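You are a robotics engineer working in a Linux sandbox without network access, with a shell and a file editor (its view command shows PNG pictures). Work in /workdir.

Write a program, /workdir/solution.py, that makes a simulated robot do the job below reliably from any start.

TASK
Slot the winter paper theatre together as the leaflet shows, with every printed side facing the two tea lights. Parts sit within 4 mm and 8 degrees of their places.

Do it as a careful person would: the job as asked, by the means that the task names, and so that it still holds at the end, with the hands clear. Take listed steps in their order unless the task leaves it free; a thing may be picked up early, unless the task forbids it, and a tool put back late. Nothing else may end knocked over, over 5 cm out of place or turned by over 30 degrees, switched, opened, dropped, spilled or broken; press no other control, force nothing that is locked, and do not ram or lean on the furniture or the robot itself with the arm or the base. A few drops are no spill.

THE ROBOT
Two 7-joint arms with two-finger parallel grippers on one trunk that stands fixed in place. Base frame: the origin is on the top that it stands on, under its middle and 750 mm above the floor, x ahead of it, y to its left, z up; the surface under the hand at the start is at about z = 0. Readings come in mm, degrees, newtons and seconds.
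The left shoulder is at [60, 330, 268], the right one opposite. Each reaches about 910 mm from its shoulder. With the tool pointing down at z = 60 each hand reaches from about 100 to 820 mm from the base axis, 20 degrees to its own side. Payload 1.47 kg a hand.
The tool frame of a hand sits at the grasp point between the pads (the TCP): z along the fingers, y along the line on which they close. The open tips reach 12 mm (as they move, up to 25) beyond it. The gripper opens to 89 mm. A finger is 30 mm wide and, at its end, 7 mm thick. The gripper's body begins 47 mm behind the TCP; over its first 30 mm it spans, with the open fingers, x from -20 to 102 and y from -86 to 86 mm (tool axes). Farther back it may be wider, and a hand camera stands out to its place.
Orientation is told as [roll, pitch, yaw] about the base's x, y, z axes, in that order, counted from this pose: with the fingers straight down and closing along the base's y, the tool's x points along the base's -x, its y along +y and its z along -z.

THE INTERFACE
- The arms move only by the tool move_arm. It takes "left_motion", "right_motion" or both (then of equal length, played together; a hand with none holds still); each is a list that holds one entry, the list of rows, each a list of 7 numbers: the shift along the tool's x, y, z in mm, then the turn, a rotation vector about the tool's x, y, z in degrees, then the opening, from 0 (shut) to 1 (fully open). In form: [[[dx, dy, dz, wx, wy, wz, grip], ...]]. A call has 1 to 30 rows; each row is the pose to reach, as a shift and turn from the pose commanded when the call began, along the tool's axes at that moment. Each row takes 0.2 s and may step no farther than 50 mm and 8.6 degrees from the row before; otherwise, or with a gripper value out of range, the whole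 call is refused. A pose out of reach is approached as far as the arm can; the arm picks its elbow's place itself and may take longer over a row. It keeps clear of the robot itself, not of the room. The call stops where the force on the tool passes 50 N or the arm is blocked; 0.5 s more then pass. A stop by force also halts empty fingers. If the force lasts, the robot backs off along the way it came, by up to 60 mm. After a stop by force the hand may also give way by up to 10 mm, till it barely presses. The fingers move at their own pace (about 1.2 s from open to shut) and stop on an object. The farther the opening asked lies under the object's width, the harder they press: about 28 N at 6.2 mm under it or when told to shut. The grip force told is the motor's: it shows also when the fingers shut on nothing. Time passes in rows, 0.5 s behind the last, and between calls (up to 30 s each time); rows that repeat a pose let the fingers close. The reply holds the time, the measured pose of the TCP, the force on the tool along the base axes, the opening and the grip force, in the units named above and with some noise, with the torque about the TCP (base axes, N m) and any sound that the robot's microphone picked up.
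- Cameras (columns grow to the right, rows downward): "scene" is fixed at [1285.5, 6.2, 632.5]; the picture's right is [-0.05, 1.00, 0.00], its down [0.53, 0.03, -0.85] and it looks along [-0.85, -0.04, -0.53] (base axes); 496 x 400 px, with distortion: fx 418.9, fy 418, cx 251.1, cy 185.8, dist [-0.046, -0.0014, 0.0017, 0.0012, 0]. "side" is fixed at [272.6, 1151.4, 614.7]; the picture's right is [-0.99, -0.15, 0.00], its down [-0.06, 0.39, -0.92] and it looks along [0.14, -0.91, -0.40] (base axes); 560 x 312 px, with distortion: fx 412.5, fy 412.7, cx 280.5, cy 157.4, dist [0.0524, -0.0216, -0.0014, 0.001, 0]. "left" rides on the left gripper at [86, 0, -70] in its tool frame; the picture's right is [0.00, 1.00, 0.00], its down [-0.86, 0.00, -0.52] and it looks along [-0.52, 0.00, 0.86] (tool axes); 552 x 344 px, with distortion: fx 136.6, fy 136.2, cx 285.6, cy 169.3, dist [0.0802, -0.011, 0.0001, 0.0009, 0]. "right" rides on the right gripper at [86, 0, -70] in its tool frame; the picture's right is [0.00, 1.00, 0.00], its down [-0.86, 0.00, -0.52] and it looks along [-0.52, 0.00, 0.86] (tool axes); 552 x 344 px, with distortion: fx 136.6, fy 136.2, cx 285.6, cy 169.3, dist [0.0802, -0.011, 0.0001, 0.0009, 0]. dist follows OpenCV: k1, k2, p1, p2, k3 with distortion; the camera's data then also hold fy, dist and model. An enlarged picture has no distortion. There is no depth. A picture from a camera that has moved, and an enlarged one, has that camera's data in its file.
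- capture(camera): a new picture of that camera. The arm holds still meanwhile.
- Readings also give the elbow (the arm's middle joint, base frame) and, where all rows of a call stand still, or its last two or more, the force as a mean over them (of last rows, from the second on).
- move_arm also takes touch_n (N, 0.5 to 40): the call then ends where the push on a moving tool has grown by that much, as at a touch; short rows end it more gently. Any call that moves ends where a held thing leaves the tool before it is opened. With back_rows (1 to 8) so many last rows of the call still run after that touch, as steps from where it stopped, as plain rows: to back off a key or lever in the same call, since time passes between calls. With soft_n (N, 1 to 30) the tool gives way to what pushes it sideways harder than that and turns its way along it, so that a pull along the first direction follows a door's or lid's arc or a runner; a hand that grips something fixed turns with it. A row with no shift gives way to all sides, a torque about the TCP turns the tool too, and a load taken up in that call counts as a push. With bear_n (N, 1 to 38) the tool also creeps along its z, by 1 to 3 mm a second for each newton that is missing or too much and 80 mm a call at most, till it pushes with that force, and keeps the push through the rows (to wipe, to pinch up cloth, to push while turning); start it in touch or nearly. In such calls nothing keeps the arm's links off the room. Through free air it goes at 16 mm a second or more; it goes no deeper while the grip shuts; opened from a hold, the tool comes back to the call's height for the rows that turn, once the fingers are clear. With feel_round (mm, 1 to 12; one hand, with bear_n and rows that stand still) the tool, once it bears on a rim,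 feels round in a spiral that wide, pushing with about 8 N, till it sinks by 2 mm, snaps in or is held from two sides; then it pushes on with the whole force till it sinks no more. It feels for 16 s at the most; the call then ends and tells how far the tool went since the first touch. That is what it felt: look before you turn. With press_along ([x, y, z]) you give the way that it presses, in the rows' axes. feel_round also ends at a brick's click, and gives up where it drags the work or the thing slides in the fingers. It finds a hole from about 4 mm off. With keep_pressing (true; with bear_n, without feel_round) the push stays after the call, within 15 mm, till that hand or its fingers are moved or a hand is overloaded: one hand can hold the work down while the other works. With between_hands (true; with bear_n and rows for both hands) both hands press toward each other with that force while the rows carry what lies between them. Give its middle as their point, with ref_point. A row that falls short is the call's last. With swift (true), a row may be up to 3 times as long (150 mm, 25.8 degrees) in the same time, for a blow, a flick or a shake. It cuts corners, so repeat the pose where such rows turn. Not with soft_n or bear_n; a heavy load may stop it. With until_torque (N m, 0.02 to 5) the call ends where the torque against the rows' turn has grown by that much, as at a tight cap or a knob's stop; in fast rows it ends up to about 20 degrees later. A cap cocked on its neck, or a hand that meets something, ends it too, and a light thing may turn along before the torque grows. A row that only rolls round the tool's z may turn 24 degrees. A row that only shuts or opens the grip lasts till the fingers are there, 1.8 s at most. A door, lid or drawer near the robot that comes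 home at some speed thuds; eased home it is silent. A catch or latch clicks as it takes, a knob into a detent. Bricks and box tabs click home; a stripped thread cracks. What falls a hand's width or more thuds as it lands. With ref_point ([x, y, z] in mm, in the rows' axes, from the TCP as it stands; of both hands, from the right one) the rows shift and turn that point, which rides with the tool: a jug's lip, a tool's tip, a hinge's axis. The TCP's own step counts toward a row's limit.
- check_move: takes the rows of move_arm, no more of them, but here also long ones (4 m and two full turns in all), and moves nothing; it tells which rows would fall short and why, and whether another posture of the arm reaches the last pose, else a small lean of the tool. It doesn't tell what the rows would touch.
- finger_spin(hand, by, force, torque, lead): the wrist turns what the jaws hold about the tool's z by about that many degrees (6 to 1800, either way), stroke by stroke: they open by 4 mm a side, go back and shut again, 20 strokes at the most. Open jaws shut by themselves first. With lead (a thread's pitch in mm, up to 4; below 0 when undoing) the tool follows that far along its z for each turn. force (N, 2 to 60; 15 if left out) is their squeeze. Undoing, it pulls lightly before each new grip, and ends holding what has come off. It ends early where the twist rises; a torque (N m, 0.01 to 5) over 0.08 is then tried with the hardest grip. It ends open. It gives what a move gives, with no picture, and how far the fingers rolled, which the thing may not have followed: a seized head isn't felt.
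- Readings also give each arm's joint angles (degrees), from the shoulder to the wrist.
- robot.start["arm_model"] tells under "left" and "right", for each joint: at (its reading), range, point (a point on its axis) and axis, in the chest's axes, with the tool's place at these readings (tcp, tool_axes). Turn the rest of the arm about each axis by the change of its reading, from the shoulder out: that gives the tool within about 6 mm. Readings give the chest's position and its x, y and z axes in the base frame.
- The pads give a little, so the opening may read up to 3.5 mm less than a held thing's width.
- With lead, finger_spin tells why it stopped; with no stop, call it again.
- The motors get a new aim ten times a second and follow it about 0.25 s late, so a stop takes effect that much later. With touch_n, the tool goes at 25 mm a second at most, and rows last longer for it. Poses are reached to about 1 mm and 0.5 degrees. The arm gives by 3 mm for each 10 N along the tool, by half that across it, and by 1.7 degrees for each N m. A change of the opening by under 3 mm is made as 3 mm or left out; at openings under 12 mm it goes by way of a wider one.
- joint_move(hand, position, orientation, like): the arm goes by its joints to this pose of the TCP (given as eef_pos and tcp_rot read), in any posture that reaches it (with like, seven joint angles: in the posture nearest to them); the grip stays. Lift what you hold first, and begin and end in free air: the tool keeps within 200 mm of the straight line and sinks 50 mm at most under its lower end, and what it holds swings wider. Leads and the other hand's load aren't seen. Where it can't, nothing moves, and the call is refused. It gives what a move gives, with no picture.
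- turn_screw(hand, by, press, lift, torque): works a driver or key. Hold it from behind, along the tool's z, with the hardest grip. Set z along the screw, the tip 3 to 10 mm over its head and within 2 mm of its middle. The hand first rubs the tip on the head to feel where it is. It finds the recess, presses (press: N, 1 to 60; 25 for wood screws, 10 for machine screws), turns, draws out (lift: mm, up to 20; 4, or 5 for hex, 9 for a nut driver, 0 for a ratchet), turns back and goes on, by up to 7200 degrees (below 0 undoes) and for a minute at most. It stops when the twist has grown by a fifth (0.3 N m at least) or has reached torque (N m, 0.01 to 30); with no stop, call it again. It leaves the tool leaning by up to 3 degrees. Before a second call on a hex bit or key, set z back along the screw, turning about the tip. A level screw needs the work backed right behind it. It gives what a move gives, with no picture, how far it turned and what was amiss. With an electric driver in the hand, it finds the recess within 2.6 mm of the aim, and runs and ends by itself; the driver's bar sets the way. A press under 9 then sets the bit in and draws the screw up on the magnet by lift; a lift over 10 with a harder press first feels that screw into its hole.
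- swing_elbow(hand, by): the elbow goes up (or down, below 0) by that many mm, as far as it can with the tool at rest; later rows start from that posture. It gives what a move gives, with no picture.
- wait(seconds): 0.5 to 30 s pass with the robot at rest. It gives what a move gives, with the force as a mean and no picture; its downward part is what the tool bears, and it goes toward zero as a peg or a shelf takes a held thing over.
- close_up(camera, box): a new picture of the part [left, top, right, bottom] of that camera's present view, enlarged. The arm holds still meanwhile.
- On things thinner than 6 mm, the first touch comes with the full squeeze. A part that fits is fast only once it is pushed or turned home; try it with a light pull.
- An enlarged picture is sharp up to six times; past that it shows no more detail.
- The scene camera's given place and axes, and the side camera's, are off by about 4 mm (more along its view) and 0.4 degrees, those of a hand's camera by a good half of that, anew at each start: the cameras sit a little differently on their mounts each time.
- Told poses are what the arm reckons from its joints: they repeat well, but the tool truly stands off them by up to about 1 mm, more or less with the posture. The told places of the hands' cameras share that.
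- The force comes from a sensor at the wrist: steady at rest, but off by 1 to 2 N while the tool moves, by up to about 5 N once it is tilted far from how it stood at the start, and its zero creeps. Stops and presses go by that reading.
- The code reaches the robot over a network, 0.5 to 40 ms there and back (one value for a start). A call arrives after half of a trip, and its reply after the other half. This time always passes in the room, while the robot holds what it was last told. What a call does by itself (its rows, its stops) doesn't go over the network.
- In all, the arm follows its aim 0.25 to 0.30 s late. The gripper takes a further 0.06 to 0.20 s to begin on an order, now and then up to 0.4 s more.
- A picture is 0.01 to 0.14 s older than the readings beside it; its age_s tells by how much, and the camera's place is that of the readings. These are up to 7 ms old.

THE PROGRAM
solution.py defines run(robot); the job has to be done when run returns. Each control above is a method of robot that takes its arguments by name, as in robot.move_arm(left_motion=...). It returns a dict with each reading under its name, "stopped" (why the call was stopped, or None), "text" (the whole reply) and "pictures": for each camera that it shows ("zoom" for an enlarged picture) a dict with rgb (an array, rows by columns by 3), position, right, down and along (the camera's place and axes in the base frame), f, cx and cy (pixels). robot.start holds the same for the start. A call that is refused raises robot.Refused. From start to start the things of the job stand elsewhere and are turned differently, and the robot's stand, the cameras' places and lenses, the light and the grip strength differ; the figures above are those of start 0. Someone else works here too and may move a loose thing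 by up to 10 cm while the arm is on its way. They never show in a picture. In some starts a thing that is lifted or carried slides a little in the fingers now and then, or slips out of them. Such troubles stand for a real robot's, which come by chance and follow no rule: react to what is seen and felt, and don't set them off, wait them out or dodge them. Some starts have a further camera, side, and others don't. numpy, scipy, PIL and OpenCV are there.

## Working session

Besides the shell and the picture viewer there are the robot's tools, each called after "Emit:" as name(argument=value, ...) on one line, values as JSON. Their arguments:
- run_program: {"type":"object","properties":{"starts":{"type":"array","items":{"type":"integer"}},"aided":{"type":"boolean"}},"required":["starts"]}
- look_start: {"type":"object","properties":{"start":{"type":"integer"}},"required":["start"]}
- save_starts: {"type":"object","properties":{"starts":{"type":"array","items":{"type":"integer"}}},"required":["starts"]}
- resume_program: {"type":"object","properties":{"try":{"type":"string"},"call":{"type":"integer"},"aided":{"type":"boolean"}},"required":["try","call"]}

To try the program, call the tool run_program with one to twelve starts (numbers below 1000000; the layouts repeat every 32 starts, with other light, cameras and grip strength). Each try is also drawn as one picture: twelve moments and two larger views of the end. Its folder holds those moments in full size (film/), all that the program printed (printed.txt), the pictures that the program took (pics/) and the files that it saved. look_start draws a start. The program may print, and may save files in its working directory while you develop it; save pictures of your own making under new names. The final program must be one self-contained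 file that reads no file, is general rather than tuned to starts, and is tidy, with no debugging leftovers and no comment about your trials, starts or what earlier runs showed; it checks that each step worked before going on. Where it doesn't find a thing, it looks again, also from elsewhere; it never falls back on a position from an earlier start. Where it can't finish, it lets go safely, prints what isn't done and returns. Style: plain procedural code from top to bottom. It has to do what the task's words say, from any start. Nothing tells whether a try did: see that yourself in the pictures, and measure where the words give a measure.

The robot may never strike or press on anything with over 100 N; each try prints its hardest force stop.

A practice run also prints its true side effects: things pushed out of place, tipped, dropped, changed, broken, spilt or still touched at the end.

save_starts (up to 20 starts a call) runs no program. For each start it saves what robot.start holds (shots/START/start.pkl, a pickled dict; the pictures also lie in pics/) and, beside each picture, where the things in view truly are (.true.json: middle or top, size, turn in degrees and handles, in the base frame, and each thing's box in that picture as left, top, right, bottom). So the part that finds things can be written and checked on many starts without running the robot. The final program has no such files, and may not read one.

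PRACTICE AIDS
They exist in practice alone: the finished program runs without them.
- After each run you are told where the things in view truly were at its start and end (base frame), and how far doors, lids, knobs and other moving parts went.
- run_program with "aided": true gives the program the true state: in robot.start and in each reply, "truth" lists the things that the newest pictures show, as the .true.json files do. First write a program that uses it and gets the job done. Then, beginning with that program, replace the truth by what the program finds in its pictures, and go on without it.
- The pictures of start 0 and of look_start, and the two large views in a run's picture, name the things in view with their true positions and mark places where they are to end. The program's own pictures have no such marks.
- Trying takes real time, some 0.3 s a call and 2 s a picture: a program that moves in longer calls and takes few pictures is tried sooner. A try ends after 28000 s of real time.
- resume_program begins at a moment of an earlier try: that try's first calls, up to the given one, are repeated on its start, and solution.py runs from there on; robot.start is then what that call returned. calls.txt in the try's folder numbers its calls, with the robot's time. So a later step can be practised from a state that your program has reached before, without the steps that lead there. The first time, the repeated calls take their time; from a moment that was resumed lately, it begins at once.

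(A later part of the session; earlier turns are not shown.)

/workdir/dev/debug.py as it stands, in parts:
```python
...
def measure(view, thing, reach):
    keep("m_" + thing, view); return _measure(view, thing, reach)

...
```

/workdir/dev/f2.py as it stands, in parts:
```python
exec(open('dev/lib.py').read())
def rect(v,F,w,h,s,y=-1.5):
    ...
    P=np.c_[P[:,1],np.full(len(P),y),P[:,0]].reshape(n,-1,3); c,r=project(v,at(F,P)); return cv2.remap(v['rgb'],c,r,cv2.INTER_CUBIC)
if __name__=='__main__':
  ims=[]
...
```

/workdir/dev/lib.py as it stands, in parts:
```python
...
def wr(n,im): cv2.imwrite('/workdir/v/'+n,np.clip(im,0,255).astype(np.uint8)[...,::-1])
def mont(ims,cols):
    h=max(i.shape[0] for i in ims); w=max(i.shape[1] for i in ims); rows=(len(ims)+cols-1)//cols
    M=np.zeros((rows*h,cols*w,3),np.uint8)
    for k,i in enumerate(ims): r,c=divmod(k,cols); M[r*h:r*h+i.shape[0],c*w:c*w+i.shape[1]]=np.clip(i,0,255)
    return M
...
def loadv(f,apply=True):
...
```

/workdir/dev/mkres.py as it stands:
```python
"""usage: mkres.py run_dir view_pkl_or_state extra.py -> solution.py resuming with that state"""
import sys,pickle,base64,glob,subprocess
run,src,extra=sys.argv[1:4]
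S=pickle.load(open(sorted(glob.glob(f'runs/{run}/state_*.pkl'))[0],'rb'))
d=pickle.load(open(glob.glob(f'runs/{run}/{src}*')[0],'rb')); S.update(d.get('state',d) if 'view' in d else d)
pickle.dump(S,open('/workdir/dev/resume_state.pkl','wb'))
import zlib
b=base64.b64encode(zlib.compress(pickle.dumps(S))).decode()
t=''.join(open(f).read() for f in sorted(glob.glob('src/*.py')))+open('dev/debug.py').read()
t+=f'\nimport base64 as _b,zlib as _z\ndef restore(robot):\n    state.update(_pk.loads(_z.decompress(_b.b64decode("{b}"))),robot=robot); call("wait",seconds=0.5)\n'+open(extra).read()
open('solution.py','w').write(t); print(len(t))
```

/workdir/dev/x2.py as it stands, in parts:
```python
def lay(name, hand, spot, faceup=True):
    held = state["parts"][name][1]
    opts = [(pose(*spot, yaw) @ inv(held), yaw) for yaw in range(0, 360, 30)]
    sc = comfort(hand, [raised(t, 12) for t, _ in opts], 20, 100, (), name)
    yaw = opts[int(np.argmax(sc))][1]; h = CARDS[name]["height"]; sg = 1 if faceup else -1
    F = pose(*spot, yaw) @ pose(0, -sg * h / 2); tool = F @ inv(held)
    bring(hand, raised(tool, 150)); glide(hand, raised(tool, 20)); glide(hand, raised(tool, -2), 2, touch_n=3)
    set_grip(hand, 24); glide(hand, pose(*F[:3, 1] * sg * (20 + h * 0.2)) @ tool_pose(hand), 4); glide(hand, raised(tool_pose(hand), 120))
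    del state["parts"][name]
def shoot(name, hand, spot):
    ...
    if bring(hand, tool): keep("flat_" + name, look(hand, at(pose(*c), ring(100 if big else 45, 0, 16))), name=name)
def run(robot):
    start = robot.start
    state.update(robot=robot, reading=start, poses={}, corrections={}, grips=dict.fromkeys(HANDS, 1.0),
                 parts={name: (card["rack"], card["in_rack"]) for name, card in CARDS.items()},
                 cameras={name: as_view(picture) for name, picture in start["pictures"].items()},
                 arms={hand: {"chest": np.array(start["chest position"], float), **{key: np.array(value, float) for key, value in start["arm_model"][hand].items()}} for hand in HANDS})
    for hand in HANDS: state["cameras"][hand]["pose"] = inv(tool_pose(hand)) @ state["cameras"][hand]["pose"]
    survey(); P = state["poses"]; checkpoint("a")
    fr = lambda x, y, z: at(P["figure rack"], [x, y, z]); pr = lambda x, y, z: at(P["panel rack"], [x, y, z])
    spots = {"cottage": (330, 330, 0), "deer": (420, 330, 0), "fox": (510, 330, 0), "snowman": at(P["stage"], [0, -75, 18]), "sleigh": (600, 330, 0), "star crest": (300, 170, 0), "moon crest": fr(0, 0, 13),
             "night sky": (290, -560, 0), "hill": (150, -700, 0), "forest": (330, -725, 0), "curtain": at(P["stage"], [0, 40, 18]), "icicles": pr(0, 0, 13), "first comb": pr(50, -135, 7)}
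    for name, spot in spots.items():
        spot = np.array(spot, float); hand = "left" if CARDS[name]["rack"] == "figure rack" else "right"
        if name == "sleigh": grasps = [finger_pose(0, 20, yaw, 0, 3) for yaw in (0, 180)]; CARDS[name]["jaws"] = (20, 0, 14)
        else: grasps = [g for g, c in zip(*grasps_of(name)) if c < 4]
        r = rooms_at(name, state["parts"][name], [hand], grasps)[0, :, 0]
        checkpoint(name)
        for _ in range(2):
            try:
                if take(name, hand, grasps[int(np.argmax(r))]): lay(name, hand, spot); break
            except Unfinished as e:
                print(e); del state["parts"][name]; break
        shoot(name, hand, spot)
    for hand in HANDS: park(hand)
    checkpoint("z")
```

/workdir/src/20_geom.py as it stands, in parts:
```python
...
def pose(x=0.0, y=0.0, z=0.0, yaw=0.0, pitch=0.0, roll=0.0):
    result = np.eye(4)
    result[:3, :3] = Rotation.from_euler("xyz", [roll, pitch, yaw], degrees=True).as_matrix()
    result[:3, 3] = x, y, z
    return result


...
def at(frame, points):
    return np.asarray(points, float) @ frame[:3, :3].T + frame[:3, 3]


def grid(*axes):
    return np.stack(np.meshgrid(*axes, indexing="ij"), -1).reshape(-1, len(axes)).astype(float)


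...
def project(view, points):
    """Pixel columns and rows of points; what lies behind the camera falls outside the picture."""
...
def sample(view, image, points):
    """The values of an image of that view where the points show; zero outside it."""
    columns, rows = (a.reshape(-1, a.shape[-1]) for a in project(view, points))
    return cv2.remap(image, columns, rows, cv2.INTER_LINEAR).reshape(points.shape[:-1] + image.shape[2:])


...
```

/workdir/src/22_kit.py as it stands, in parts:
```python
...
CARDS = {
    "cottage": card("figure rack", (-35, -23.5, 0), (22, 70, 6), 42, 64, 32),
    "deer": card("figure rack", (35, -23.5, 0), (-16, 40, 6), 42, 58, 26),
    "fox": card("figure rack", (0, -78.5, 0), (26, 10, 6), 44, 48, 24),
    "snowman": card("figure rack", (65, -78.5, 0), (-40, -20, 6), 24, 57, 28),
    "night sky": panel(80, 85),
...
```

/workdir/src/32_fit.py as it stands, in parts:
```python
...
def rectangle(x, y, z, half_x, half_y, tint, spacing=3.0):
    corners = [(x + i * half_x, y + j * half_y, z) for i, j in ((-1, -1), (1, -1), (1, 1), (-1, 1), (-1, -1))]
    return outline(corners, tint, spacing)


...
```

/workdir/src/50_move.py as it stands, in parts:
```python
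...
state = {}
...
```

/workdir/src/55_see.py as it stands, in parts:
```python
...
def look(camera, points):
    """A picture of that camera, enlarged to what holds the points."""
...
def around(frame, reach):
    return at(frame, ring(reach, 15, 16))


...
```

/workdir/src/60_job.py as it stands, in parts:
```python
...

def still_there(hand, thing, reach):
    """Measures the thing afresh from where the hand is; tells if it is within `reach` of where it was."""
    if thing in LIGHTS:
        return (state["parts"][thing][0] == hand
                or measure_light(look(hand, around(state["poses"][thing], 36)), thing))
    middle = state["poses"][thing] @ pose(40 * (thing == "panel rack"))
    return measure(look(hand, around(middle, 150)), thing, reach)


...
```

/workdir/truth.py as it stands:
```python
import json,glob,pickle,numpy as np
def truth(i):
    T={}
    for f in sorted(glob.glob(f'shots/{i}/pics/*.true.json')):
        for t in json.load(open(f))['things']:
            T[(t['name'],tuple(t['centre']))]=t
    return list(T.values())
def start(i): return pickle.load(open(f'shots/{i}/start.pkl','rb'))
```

Emit:
run_program(starts=[8], aided=true)

```text
start 8: the program crashed; ended at 454 s after 280 calls; force stops 0; side effects: none; picture: runs/017_start8/film.png
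truly, at the start (base frame, mm): theatre stage middle [534.0, -190.0, 9.0], turned -43.0 degrees; curtain panel middle [565.0, -560.0, 61.0], turned 95.0 degrees; icicle panel middle [648.0, -553.0, 61.0], turned 95.0 degrees; forest panel middle [528.0, -564.0, 61.0], turned 95.0 degrees; hill panel middle [608.0, -556.0, 61.0], turned 95.0 degrees; night sky panel middle [488.0, -567.0, 61.0], turned 95.0 degrees; card cottage middle [514.0, 50.0, 37.0], turned 90.0 degrees; card deer middle [514.0, 118.0, 34.0], turned 90.0 degrees; card fox middle [569.0, 88.0, 29.0], turned 90.0 degrees; card snowman middle [569.0, 150.0, 34.0], turned 90.0 degrees; card sleigh middle [569.0, 21.0, 23.0], turned 90.0 degrees; notched comb middle [557.0, -443.0, 20.0], turned -175.0 degrees; battery tea light middle [605.0, 46.0, 23.0], turned 1.0 degrees; notched comb middle [554.0, -407.0, 20.0], turned -175.0 degrees; battery tea light middle [613.0, 114.0, 23.0], turned 177.0 degrees; star crest middle [459.0, 85.0, 28.0], turned 90.0 degrees
truly, at the end (base frame, mm): theatre stage middle [534.0, -190.0, 9.0], turned -43.0 degrees; curtain panel middle [565.0, -560.0, 61.0], turned 95.0 degrees; icicle panel middle [648.0, -553.0, 61.0], turned 95.0 degrees; forest panel middle [528.0, -564.0, 61.0], turned 95.0 degrees; hill panel middle [608.0, -556.0, 61.0], turned 95.0 degrees; night sky panel middle [290.0, -565.0, 2.0], turned 0.0 degrees; card cottage middle [332.0, 342.0, 2.0], turned -180.0 degrees; card deer middle [424.0, 335.0, 2.0], turned -173.0 degrees; card fox middle [508.0, 331.0, 2.0], turned -179.0 degrees; card snowman middle [477.0, -243.0, 20.0], turned -90.0 degrees; card sleigh middle [601.0, 331.0, 2.0], turned -174.0 degrees; notched comb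 middle [557.0, -443.0, 20.0], turned -175.0 degrees; battery tea light middle [606.0, 46.0, 23.0], turned 1.0 degrees; notched comb middle [554.0, -407.0, 20.0], turned -175.0 degrees; battery tea light middle [626.0, 167.0, 23.0], turned 178.0 degrees; star crest middle [301.0, 170.0, 2.0], turned 150.0 degrees
8 202 202
   gripped [ 0.2  0.1 -0.4 -0.2  0.4  0.2] 2.9 21.9
   [ lifted not in truth ] w 2.9 call 233
moon crest {'centre': array([492.27,  84.85,  13.23])}
== night sky call 244 t 392.7
   measure panel rack [-2.22  0.29 -0.1   0.01] z 0.39 0.87 187 187
   measure panel rack [-0.47 -0.19 -0.12 -0.01] z 0.27 0.83 128 128
   gripped [ 0.  -0.3  0.3  0.2  0.2 -0.2] 3.2 22.5
   [ lifted [-0.7  0.4 -0.1] yaw 0 tilt 0 ] w 2.9 call 259
night sky {'name': 'night sky panel', 'centre': [290.0, -565.0, 2.0], 'size': [150.0, 3.0, 112.0], 'yaw': 0.0, 'tilt': 90, 'foot_top_z': [0.0, 3.0]}
== hill call 270 t 435.0
   measure panel rack [ 0.06 -0.01  0.19  0.01] z 0.46 0.87 186 186
   measure panel rack [ 0.08  0.3  -0.39 -0.04] z 0.06 0.25 74 74
Traceback (most recent call last):
  File "solution.py", line 1209, in run
    if take(name, hand, grasps[int(np.argmax(r))]): lay(name, hand, spot); break
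       ~~~~^^^^^^^^^^^^^^^^^^^^^^^^^^^^^^^^^^^^^^^
  File "solution.py", line 947, in take
    if not approach(hand, support, local @ grasp, rise, part["height"] - part["grip"] + 4):
           ~~~~~~~~^^^^^^^^^^^^^^^^^^^^^^^^^^^^^^^^^^^^^^^^^^^^^^^^^^^^^^^^^^^^^^^^^^^^^^^
  File "solution.py", line 933, in approach
    if not (search_light(support) if support in LIGHTS else search(support, 120)):
                                                            ~~~~~~^^^^^^^^^^^^^^
  File "solution.py", line 706, in search
    if any(recognise(view, thing, reach) for view in views_from_above(around(state["poses"][thing], 130 + reach))):
       ~~~^^^^^^^^^^^^^^^^^^^^^^^^^^^^^^^^^^^^^^^^^^^^^^^^^^^^^^^^^^^^^^^^^^^^^^^^^^^^^^^^^^^^^^^^^^^^^^^^^^^^^^^^
  File "solution.py", line 706, in <genexpr>
    if any(recognise(view, thing, reach) for view in views_from_above(around(state["poses"][thing], 130 + reach))):
           ~~~~~~~~~^^^^^^^^^^^^^^^^^^^^
  File "solution.py", line 689, in recognise
    rough, score = guess(view, thing, before, reach, 12)
                   ~~~~~^^^^^^^^^^^^^^^^^^^^^^^^^^^^^^^^
  File "solution.py", line 680, in guess
    marks = MARKS[thing] + [NIGHT_SKY_MARK] * (thing == "panel rack" == state["parts"]["night sky"][0])
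                                                                        ~~~~~~~~~~~~~~^^^^^^^^^^^^^
KeyError: 'night sky'
```

```bash
cd /workdir && python - <<'E'
t=open('dev/x2.py').read()
a=t.index('    start = robot.start'); b=t.index('    fr = lambda')
t=t[:a]+'    restore(robot); P = state["poses"]; P["gone"] = pose(0,0,-500)\n    for n in CARDS: state["parts"].setdefault(n, ("gone", np.eye(4)))\n'+t[b:]
t=t.replace('del state["parts"][name]','state["parts"][name] = ("gone", np.eye(4))').replace('        spot = np.array(spot, float);','        if state["parts"][name][0] == "gone": continue\n        spot = np.array(spot, float);')
t=t.replace('def run(robot):','def still_there(hand, thing, reach):\n    measure(look(hand, around(state["poses"][thing] @ pose(40), 150)), thing, reach); return True\ndef run(robot):')
open('dev/x3.py','w').write(t)
E
python dev/mkres.py 017_start8 state_hill dev/x3.py
```

```text
69238
```

Emit:
resume_program(try="017_start8", call=270, aided=true)

```text
start 8: the program ran to its end; ended at 627 s after 119 calls; force stops 0; side effects: none; picture: runs/018_start8/film.png
truly, at the start (base frame, mm): theatre stage middle [534.0, -190.0, 9.0], turned -43.0 degrees; curtain panel middle [565.0, -560.0, 61.0], turned 95.0 degrees; icicle panel middle [648.0, -553.0, 61.0], turned 95.0 degrees; forest panel middle [528.0, -564.0, 61.0], turned 95.0 degrees; hill panel middle [608.0, -556.0, 61.0], turned 95.0 degrees; night sky panel middle [488.0, -567.0, 61.0], turned 95.0 degrees; card cottage middle [514.0, 50.0, 37.0], turned 90.0 degrees; card deer middle [514.0, 118.0, 34.0], turned 90.0 degrees; card fox middle [569.0, 88.0, 29.0], turned 90.0 degrees; card snowman middle [569.0, 150.0, 34.0], turned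 90.0 degrees; card sleigh middle [569.0, 21.0, 23.0], turned 90.0 degrees; notched comb middle [557.0, -443.0, 20.0], turned -175.0 degrees; battery tea light middle [605.0, 46.0, 23.0], turned 1.0 degrees; notched comb middle [554.0, -407.0, 20.0], turned -175.0 degrees; battery tea light middle [613.0, 114.0, 23.0], turned 177.0 degrees; star crest middle [459.0, 85.0, 28.0], turned 90.0 degrees
truly, at the end (base frame, mm): theatre stage middle [534.0, -190.0, 9.0], turned -43.0 degrees; curtain panel middle [562.0, -165.0, 20.0], turned -150.0 degrees; icicle panel middle [566.0, -564.0, 15.0], turned 150.0 degrees; forest panel middle [329.0, -723.0, 2.0], turned 30.0 degrees; hill panel middle [149.0, -706.0, 2.0], turned 150.0 degrees; night sky panel middle [290.0, -565.0, 2.0], turned 0.0 degrees; card cottage middle [332.0, 342.0, 2.0], turned -180.0 degrees; card deer middle [424.0, 335.0, 2.0], turned -173.0 degrees; card fox middle [508.0, 331.0, 2.0], turned -179.0 degrees; card snowman middle [477.0, -243.0, 20.0], turned -90.0 degrees; card sleigh middle [601.0, 331.0, 2.0], turned -174.0 degrees; notched comb middle [557.0, -443.0, 20.0], turned -175.0 degrees; battery tea light middle [606.0, 46.0, 23.0], turned 1.0 degrees; notched comb middle [699.0, -505.0, 19.0], turned 0.0 degrees; battery tea light middle [626.0, 167.0, 23.0], turned 178.0 degrees; star crest middle [301.0, 170.0, 2.0], turned 150.0 degrees
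== hill call 1 t 436.1
   measure panel rack [ 0.03  0.11 -0.33 -0.03] z -0.07 0.95 186 186
   measure panel rack [-0.1  -0.25  0.18  0.11] z 0.11 0.4 78 78
   gripped [ 0.5  0.2 -0.3  0.1 -0.3  0. ] 2.9 22.3
   [ lifted [-0.4 -0.4 -0.2] yaw 0 tilt 0 ] w 2.9 call 13
hill {'name': 'hill panel', 'centre': [149.0, -706.0, 2.0], 'size': [150.0, 3.0, 112.0], 'yaw': 150.0, 'tilt': 90, 'foot_top_z': [0.0, 3.0]}
== forest call 25 t 477.6
   measure panel rack [-0.12  0.17  0.1   0.  ] z 0.04 0.96 225 225
   measure panel rack [ 0.12 -0.31  0.2   0.04] z 0.23 0.96 166 166
   gripped [ 0.6  0.  -0.3 -0.   0.4  0.1] 2.9 22.0
   [ lifted [-1.1  0.1 -0.6] yaw 0 tilt 0 ] w 2.9 call 37
forest {'name': 'forest panel', 'centre': [329.0, -723.0, 2.0], 'size': [150.0, 3.0, 112.0], 'yaw': 30.0, 'tilt': 90, 'foot_top_z': [0.0, 3.0]}
== curtain call 48 t 513.0
   measure panel rack [ 0.1  -0.12  0.37 -0.03] z 0.6 0.95 213 213
   measure panel rack [-0.22  0.27 -0.17 -0.02] z 0.43 0.92 157 157
   gripped [-0.1 -0.3 -0.5  0.1 -0.1  0. ] 2.9 22.5
   [ lifted [-0.5  0.3  0.3] yaw 0 tilt 1 ] w 3.2 call 60
curtain {'name': 'curtain panel', 'centre': [562.0, -165.0, 20.0], 'size': [150.0, 3.0, 112.0], 'yaw': -150.0, 'tilt': 90, 'foot_top_z': [18.0, 21.0]}
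== icicles call 71 t 549.1
   measure panel rack [ 0.   -0.23  0.11  0.02] z 0.54 0.97 303 303
   measure panel rack [ 0.31 -0.06 -0.    0.01] z 0.54 0.97 254 254
   gripped [ 0.1  0.1 -0.2  0.1 -0.1  0.2] 2.9 21.9
   [ lifted [-0.5 -0.6 -1.2] yaw 0 tilt 0 ] w 2.9 call 83
icicles {'name': 'icicle panel', 'centre': [566.0, -564.0, 15.0], 'size': [150.0, 3.0, 112.0], 'yaw': 150.0, 'tilt': 90, 'foot_top_z': [13.0, 16.0]}
== first comb call 94 t 587.2
   measure panel rack [-0.69 -0.11 -0.29  0.01] z 0.24 0.85 363 363
   measure panel rack [ 0.6   0.37  0.3  -0.06] z 0.54 0.62 244 244
   gripped [ 0.1  0.   0.3 -0.1 -0.1  0.1] 2.9 22.3
   [ lifted [-1.   0.2 -0.7] yaw 0 tilt 0 ] w 2.9 call 106
first comb {'name': 'notched comb', 'centre': [699.0, -505.0, 19.0], 'size': [140.0, 3.0, 30.0], 'yaw': 0.0, 'tilt': 40, 'foot_top_z': [-8.0, 45.0]}
== z call 119 t 627.3
```

```bash
cd /workdir && cat > dev/f4.py <<'E'
exec(open('dev/lib.py').read())
def rectp(v,F,x0,x1,z0,z1,s,y=-1.5):
    zs=np.arange(z1,z0,-s); xs=np.arange(x0,x1,s); P=grid(zs,xs)
    P=np.c_[P[:,1],np.full(len(P),y),P[:,0]].reshape(len(zs),-1,3); c,r=project(v,at(F,P)); return cv2.remap(v['rgb'],c,r,cv2.INTER_CUBIC)
def gridim(im,x0,z1,s,step=10):
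    im=np.clip(im,0,255).astype(np.uint8).copy(); o=im.copy(); H,W=im.shape[:2]
    for x in range(-100,101,5):
        u=int(round((x-x0)/s))
        if 0<=u<W:
            cv2.line(o,(u,0),(u,H),(255,0,255) if x%10==0 else (0,255,255),1)
            if x%step==0: cv2.putText(im,str(x),(u+2,12),0,0.4,(0,0,0),1); cv2.putText(o,str(x),(u+2,12),0,0.4,(0,0,0),1)
    for z in range(-10,130,5):
        r=int(round((z1-z)/s))
        if 0<=r<H:
            cv2.line(o,(0,r),(W,r),(255,0,255) if z%10==0 else (0,255,255),1)
            if z%step==0: cv2.putText(im,str(z),(2,r-2),0,0.4,(0,0,0),1); cv2.putText(o,str(z),(2,r-2),0,0.4,(0,0,0),1)
    return cv2.addWeighted(im,0.7,o,0.3,0)
OFF={"deer":-2,"fox":3.3,"sleigh":1.3}
NM={"icicles":"icicle","first comb":"comb"}
def flats():
    out={}
    for f in sorted(glob.glob('runs/01[78]_start8/*_flat_*.pkl')):
        d,v=loadv(f); n=d['name']; t=[t for t in d['truth'] if NM.get(n,n) in t['name']]
        if n=='moon crest': F=pose(492,85,14.5,90)
        else: F=pose(*t[0]['centre'],t[0]['yaw']); F[2,3]=t[0]['foot_top_z'][0]+1.5
        out[n]=v,F@pose(roll=-90)@pose(-OFF.get(n,0),0,-CARDS[n]['height']/2)
    return out
if __name__=='__main__':
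    A=flats(); print(list(A))
    wr('a.png',mont([gridim(rectp(A[n][0],A[n][1],-30,30,-6,70,0.125),-30,70,0.125) for n in ('cottage','deer','fox','snowman','sleigh')],3))
    wr('b.png',mont([A[n][0]['rgb'] for n in A if CARDS[n]['width']>100],3))
E
python dev/f4.py
```

```text
['cottage', 'deer', 'fox', 'snowman', 'sleigh', 'star crest', 'moon crest', 'night sky', 'hill', 'forest', 'curtain', 'icicles', 'first comb']
```

View /workdir/v/a.png

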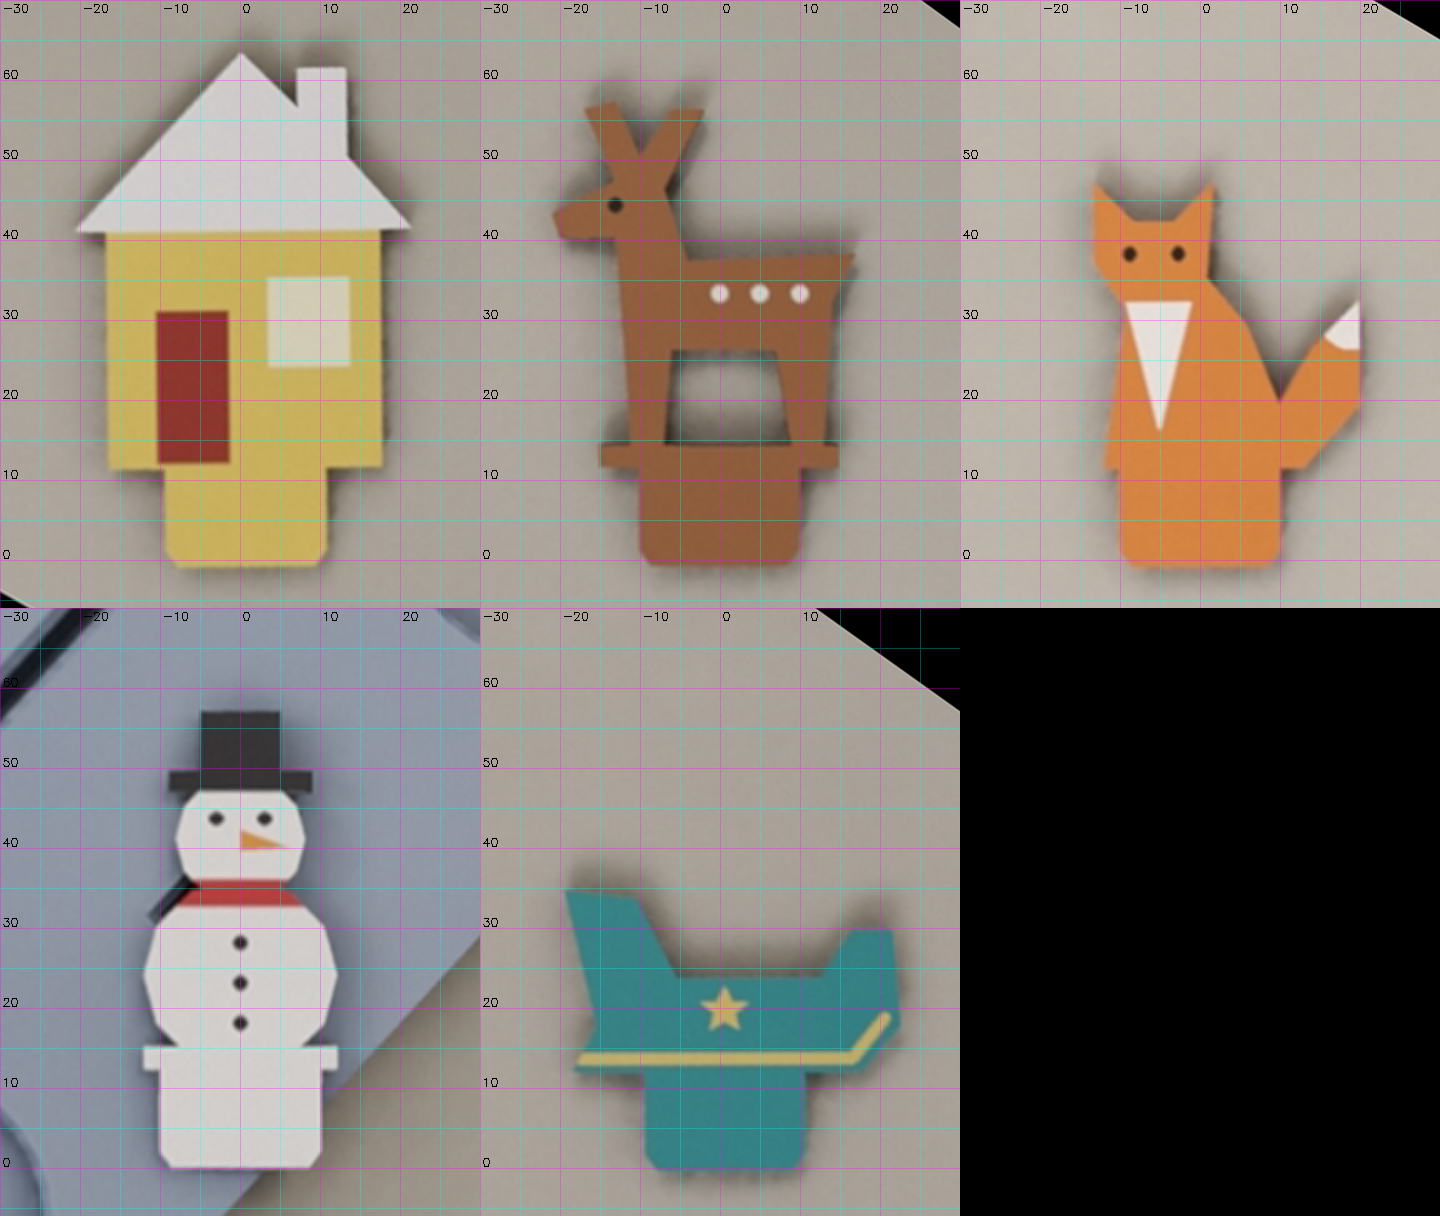

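View /workdir/v/b.png

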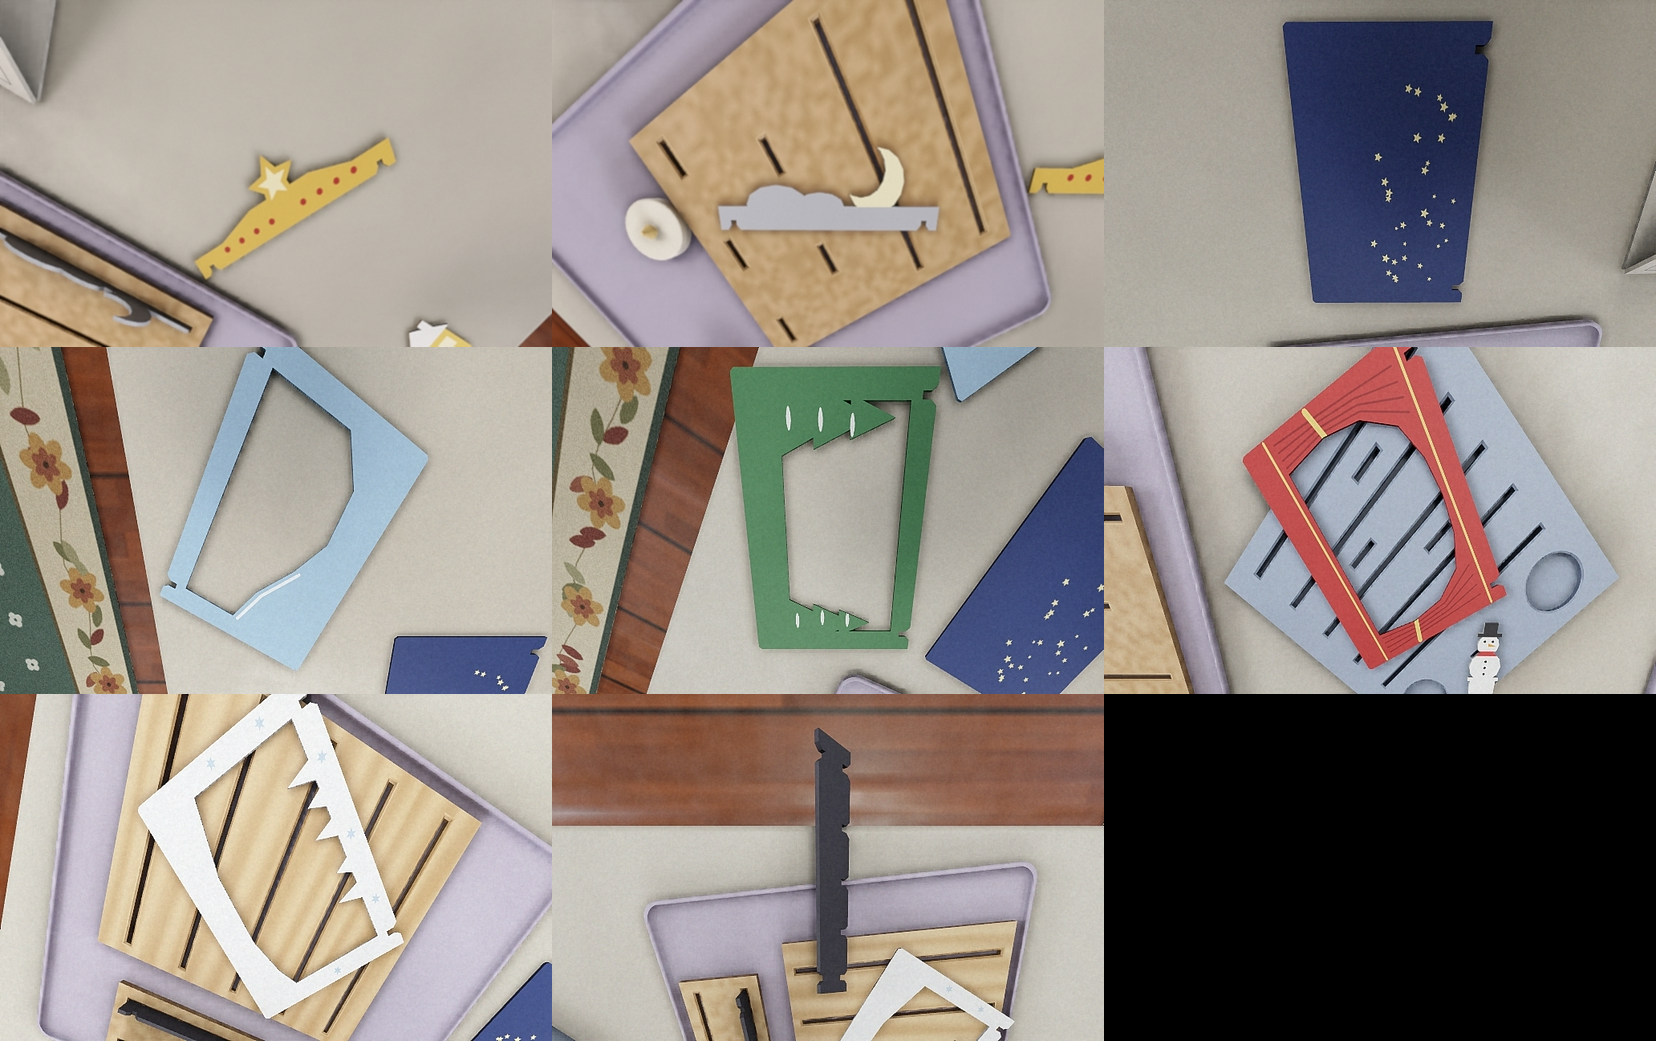

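```bash
cd /workdir && cat > dev/f5.py <<'E'
__name__='x'; exec(open('dev/f4.py').read())
A=flats()
wr('a.png',mont([gridim(rectp(A[n][0],A[n][1],-82,82,-6,118,0.2),-82,118,0.2) for n in ('hill','forest','icicles','curtain')],2))
v,F=A['moon crest']
ims=[gridim(rectp(*A['star crest'],-82,82,-6,54,0.125),-82,54,0.125)]
P=grid(np.arange(-100,100,.25),np.arange(-100,100,.25),[16]).reshape(800,800,3)+[492,85,0]
im=sample(v,v['rgb'],P); m=((im[...,2]-im[...,0]>3)&(np.abs(im[...,0]-im[...,1])<5)&(im[...,1]>150)).astype(np.uint8); m=cv2.morphologyEx(m,cv2.MORPH_OPEN,np.ones((5,5)))
k,lab,st,_=cv2.connectedComponentsWithStats(m); j=1+st[1:,4].argmax(); r=cv2.minAreaRect(P[lab==j][:,:2].astype(np.float32)); print(r)
best=[]
for yaw in (r[2],r[2]+90,r[2]+180,r[2]+270):
    F=pose(*r[0],14.5,yaw)@pose(roll=-90); L=at(inv(F),P[lab==j]); best.append((np.ptp(L[:,0])-(L[:,2].mean()),F@pose(z=L[:,2].min())))
F=max(best,key=lambda b:b[0])[1]; ims.append(gridim(rectp(v,F,-82,82,-6,54,0.125),-82,54,0.125))
ims.append(gridim(rectp(*A['night sky'],-82,82,95,118,0.125),-82,118,0.125))
wr('b.png',mont(ims,1)); A['moon crest']=v,F; pickle.dump(A,open('dev/flats.pkl','wb'))
E
python dev/f5.py
```

```text
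((498.54986572265625, 92.9664306640625), (23.788127899169922, 143.6959228515625), 59.71830368041992)
```

View /workdir/v/a.png

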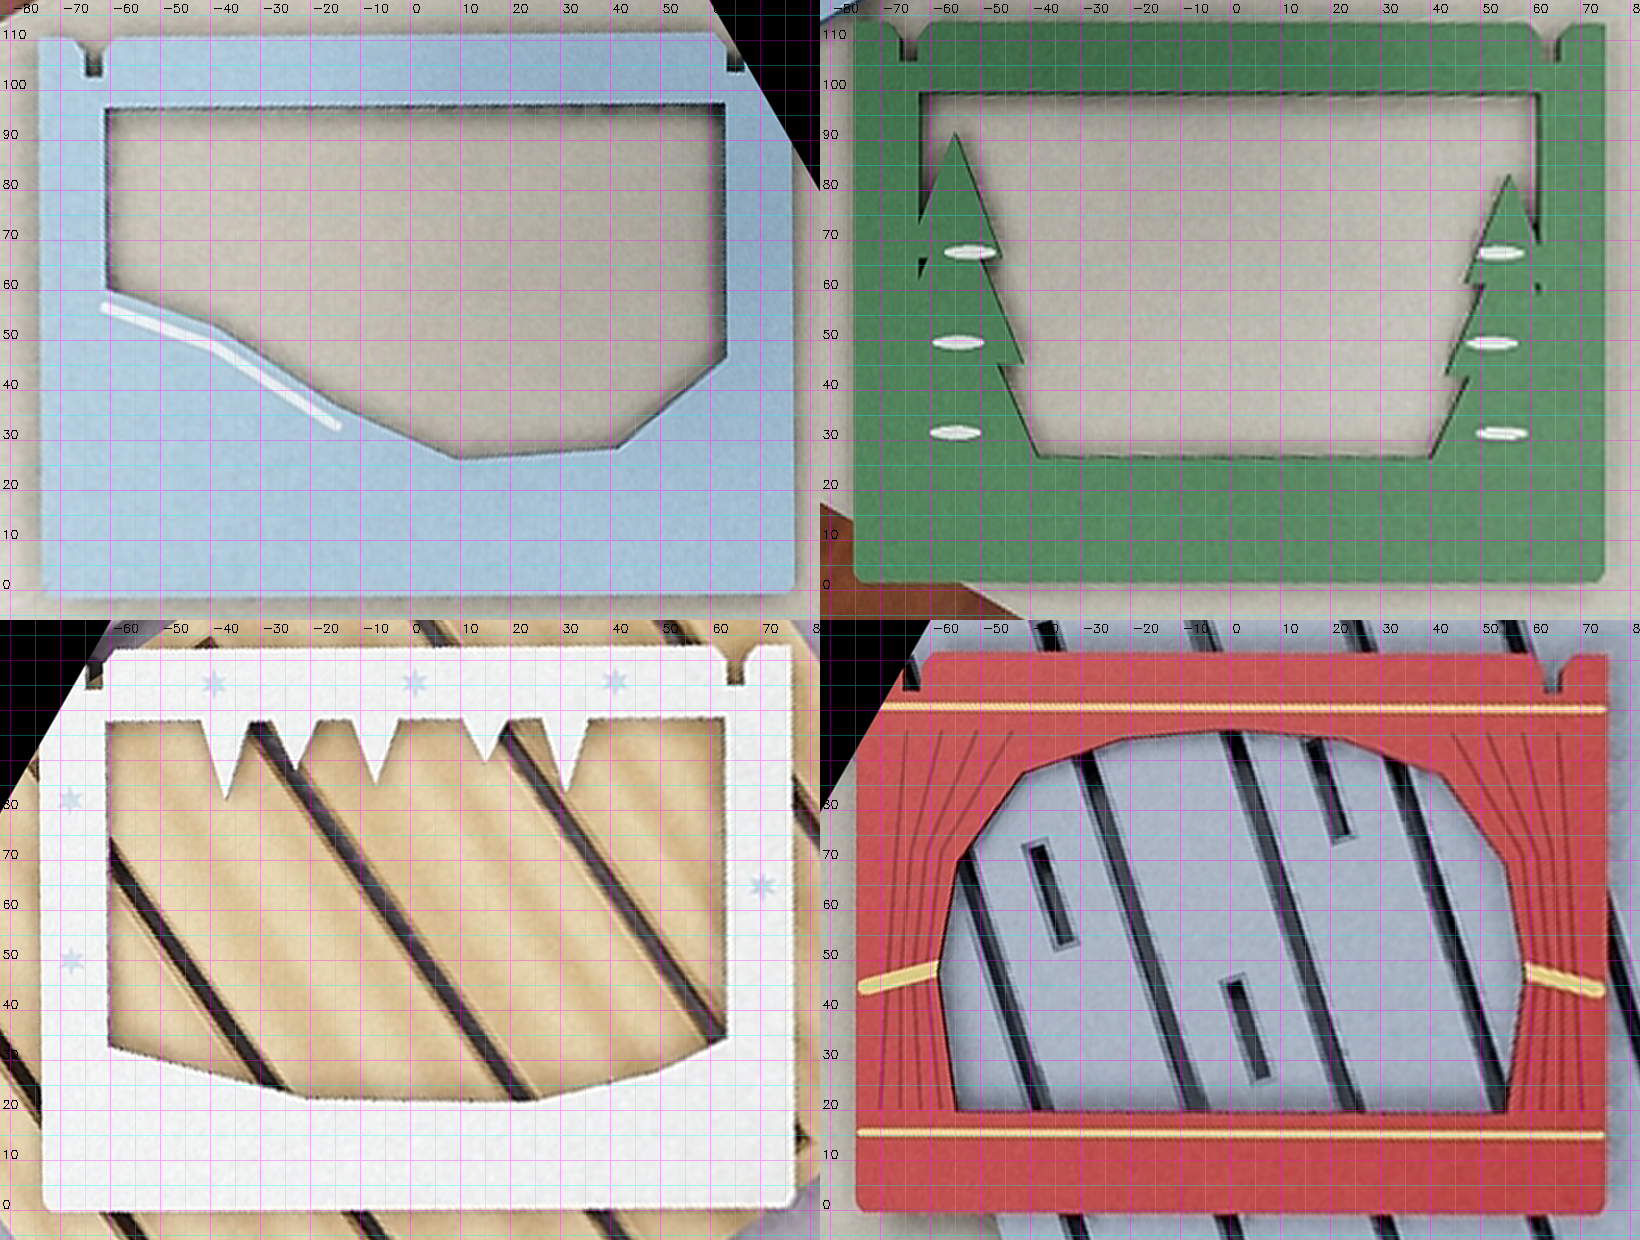

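View /workdir/v/b.png

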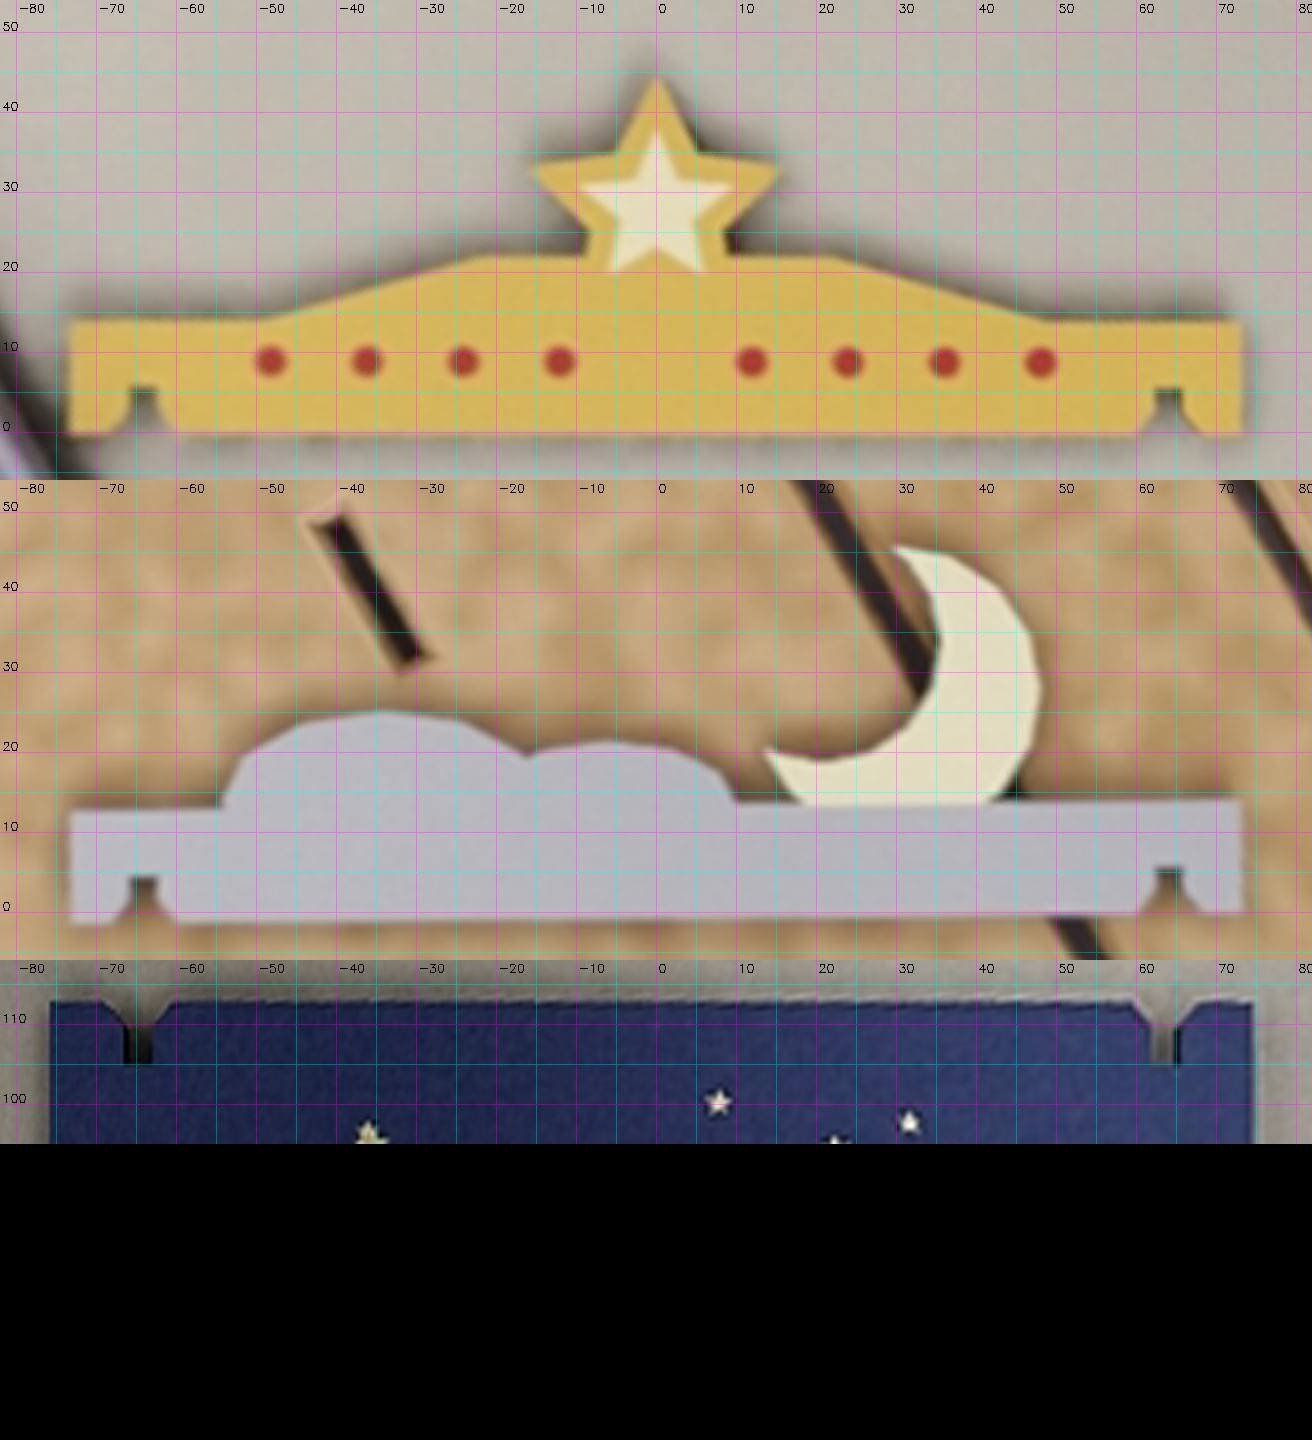

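```bash
cd /workdir && cat > src/23_shapes.py <<'E'


def corners(*numbers):
    return np.reshape(numbers, (-1, 2)).astype(float)


def mirrored(*numbers):
    """The corners of a symmetric outline, from those of its right half."""
    return np.r_[corners(*numbers), corners(*numbers)[::-1] * [-1, 1]]


TAB = (-10, 12, -10, 2, -8.5, 0, 8.5, 0, 10, 2, 10, 12)
CREST_FOOT = (60, 0, 62.3, 3, 62.3, 6, 65.7, 6, 65.7, 3, 68, 0, 73, 0, 73, 14)
PANEL = mirrored(73.5, 0, 75, 2, 75, 112, 68.5, 112, 65.7, 109, 65.7, 104, 62.3, 104, 62.3, 109, 59.5, 112)
COMB = mirrored(1.7, 8, 1.7, 3, 4, 0, 26, 0, 28.3, 3, 28.3, 8, 31.7, 8, 31.7, 3, 34, 0, 56, 0, 58.3, 3, 58.3, 8, 61.7, 8,
                61.7, 3, 64, 0, 70, 0, 70, 30, 64, 30, 61.7, 27, 61.7, 24, 58.3, 24, 58.3, 27, 56, 30)

# Each card's outline as corners (x, z), anticlockwise from the front, and then its window, clockwise.
SHAPES = {
    "cottage": [corners(*TAB, 17, 12, 17, 42, 21, 42, 13, 51, 13, 62, 7, 62, 7, 57.5, 0, 64, -21, 42, -17, 42, -17, 12)],
    "deer": [corners(*TAB, 15, 12, 15, 15, 13, 15, 14, 33, 17, 39, -4, 38, -7, 47, -2, 57, -6, 57, -10, 51.5, -13, 58,
                     -17, 57, -13.5, 48, -21, 44, -20, 41, -13, 41, -11, 15, -15, 15, -15, 12),
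             corners(-7, 15, -6, 27, 7, 27, 9, 15)],
    "fox": [corners(*TAB, 13, 12, 20, 20, 20, 33, 14, 28, 10, 20.5, 6, 30, 1, 36, 2, 48, -3, 43, -8, 43, -13, 48,
                    -13, 38, -9, 32, -12, 12)],
    "snowman": [mirrored(*TAB[6:], 12, 12, 12, 15, 8, 15, 10.5, 18, 12, 24, 10.5, 30, 5.5, 36, 8, 41, 5.5, 47, 9, 47,
                         9, 49.5, 5, 49.5, 5, 57)],
    "night sky": [PANEL],
    "hill": [PANEL, corners(-62, 98, 62, 98, 62, 47, 40, 29, 9, 27, -15, 37, -40, 53, -62, 61)],
    "forest": [PANEL, corners(-62, 98, 62, 98, 62, 67, 56, 82, 47, 60, 51, 60, 43.5, 42, 48, 42, 40.5, 25, -38, 25,
                              -46, 44, -41, 44, -49.5, 65, -45.5, 65, -55, 90, -62, 72)],
    "icicles": [PANEL, corners(-62, 98, -43, 98, -38, 82, -33, 98, -29, 98, -24, 88, -19, 98, -13, 98, -8, 86, -3, 98,
                               9, 98, 14, 90, 19, 98, 25, 98, 30, 84, 35, 98, 62, 98, 62, 34, 48, 28, 24, 22, -22, 22.5,
                               -62, 33)],
    "curtain": [PANEL, mirrored(55, 20.5, 59, 48, 55, 70, 42, 88, 22, 95, 1, 97)[::-1]],
    "first comb": [COMB],
    "second comb": [COMB],
    "moon crest": [np.r_[np.roll(mirrored(*CREST_FOOT), 8, 0), corners(
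        42, 14, 47, 21, 48, 28, 47, 35, 43, 41, 37, 45, 29, 46.5, 34, 40, 35.5, 33, 31, 23.5, 26, 20.5, 20, 19.5, 13, 21,
        18, 14, 10, 14, 8, 18, 2, 21, -6, 22, -16, 20.5, -24, 24.5, -34, 26, -44, 25, -52, 20.5, -54.5, 14)]],
    "star crest": [mirrored(*CREST_FOOT, 48, 14, 22, 22, 9, 22, 8.5, 25, 16, 33, 5, 35, 0.1, 45)],
    "sleigh": [corners(*TAB, 17, 12, 22, 18, 21, 30, 16, 30, 12, 24, -6, 24, -11, 34, -20, 35, -16, 18, -19, 12)],
}
E
sed -i 's/    corners = /    corner_list = /; ' /dev/null
grep -n "corners" src/*.py | grep -v 23_shapes | cut -c1-140; head -3 runs/018_start8/calls.txt; tail -2 runs/018_start8/calls.txt
```

```text
src/32_fit.py:8:def outline(corners, tint, spacing=3.0, face=(0, 0, 1)):
src/32_fit.py:9:    """Samples along a line of corners, each with its point, its normal (to the right, seen from `face`), its
src/32_fit.py:12:    for start, end in zip(np.array(corners[:-1], float), np.array(corners[1:], float)):
src/32_fit.py:20:    corners = [(x + i * half_x, y + j * half_y, z) for i, j in ((-1, -1), (1, -1), (1, 1), (-1, 1), (-1, -1))]
src/32_fit.py:21:    return outline(corners, tint, spacing)
src/55_see.py:20:    corners = np.r_[middle - half, middle + half].astype(int).tolist()
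src/55_see.py:21:    view = as_view(call("close_up", camera=camera, box=corners)["pictures"]["zoom"])
src/55_see.py:151:    corners = at(LEAFLET_LEAN, [(-210, 0, 0), (210, 0, 0), (210, 0, 297), (-210, 0, 297), (-210, 0, 0)])
src/55_see.py:152:    edges = outline(corners, -BRIGHTER / 6, 6, -LEAFLET_LEAN[:3, 1])
1 1.6 s move_arm
2 3.8 s move_arm
3 5.4 s move_arm
388 625.9 s joint_move
389 627.3 s waitsed: couldn't edit /dev/null: not a regular file
```

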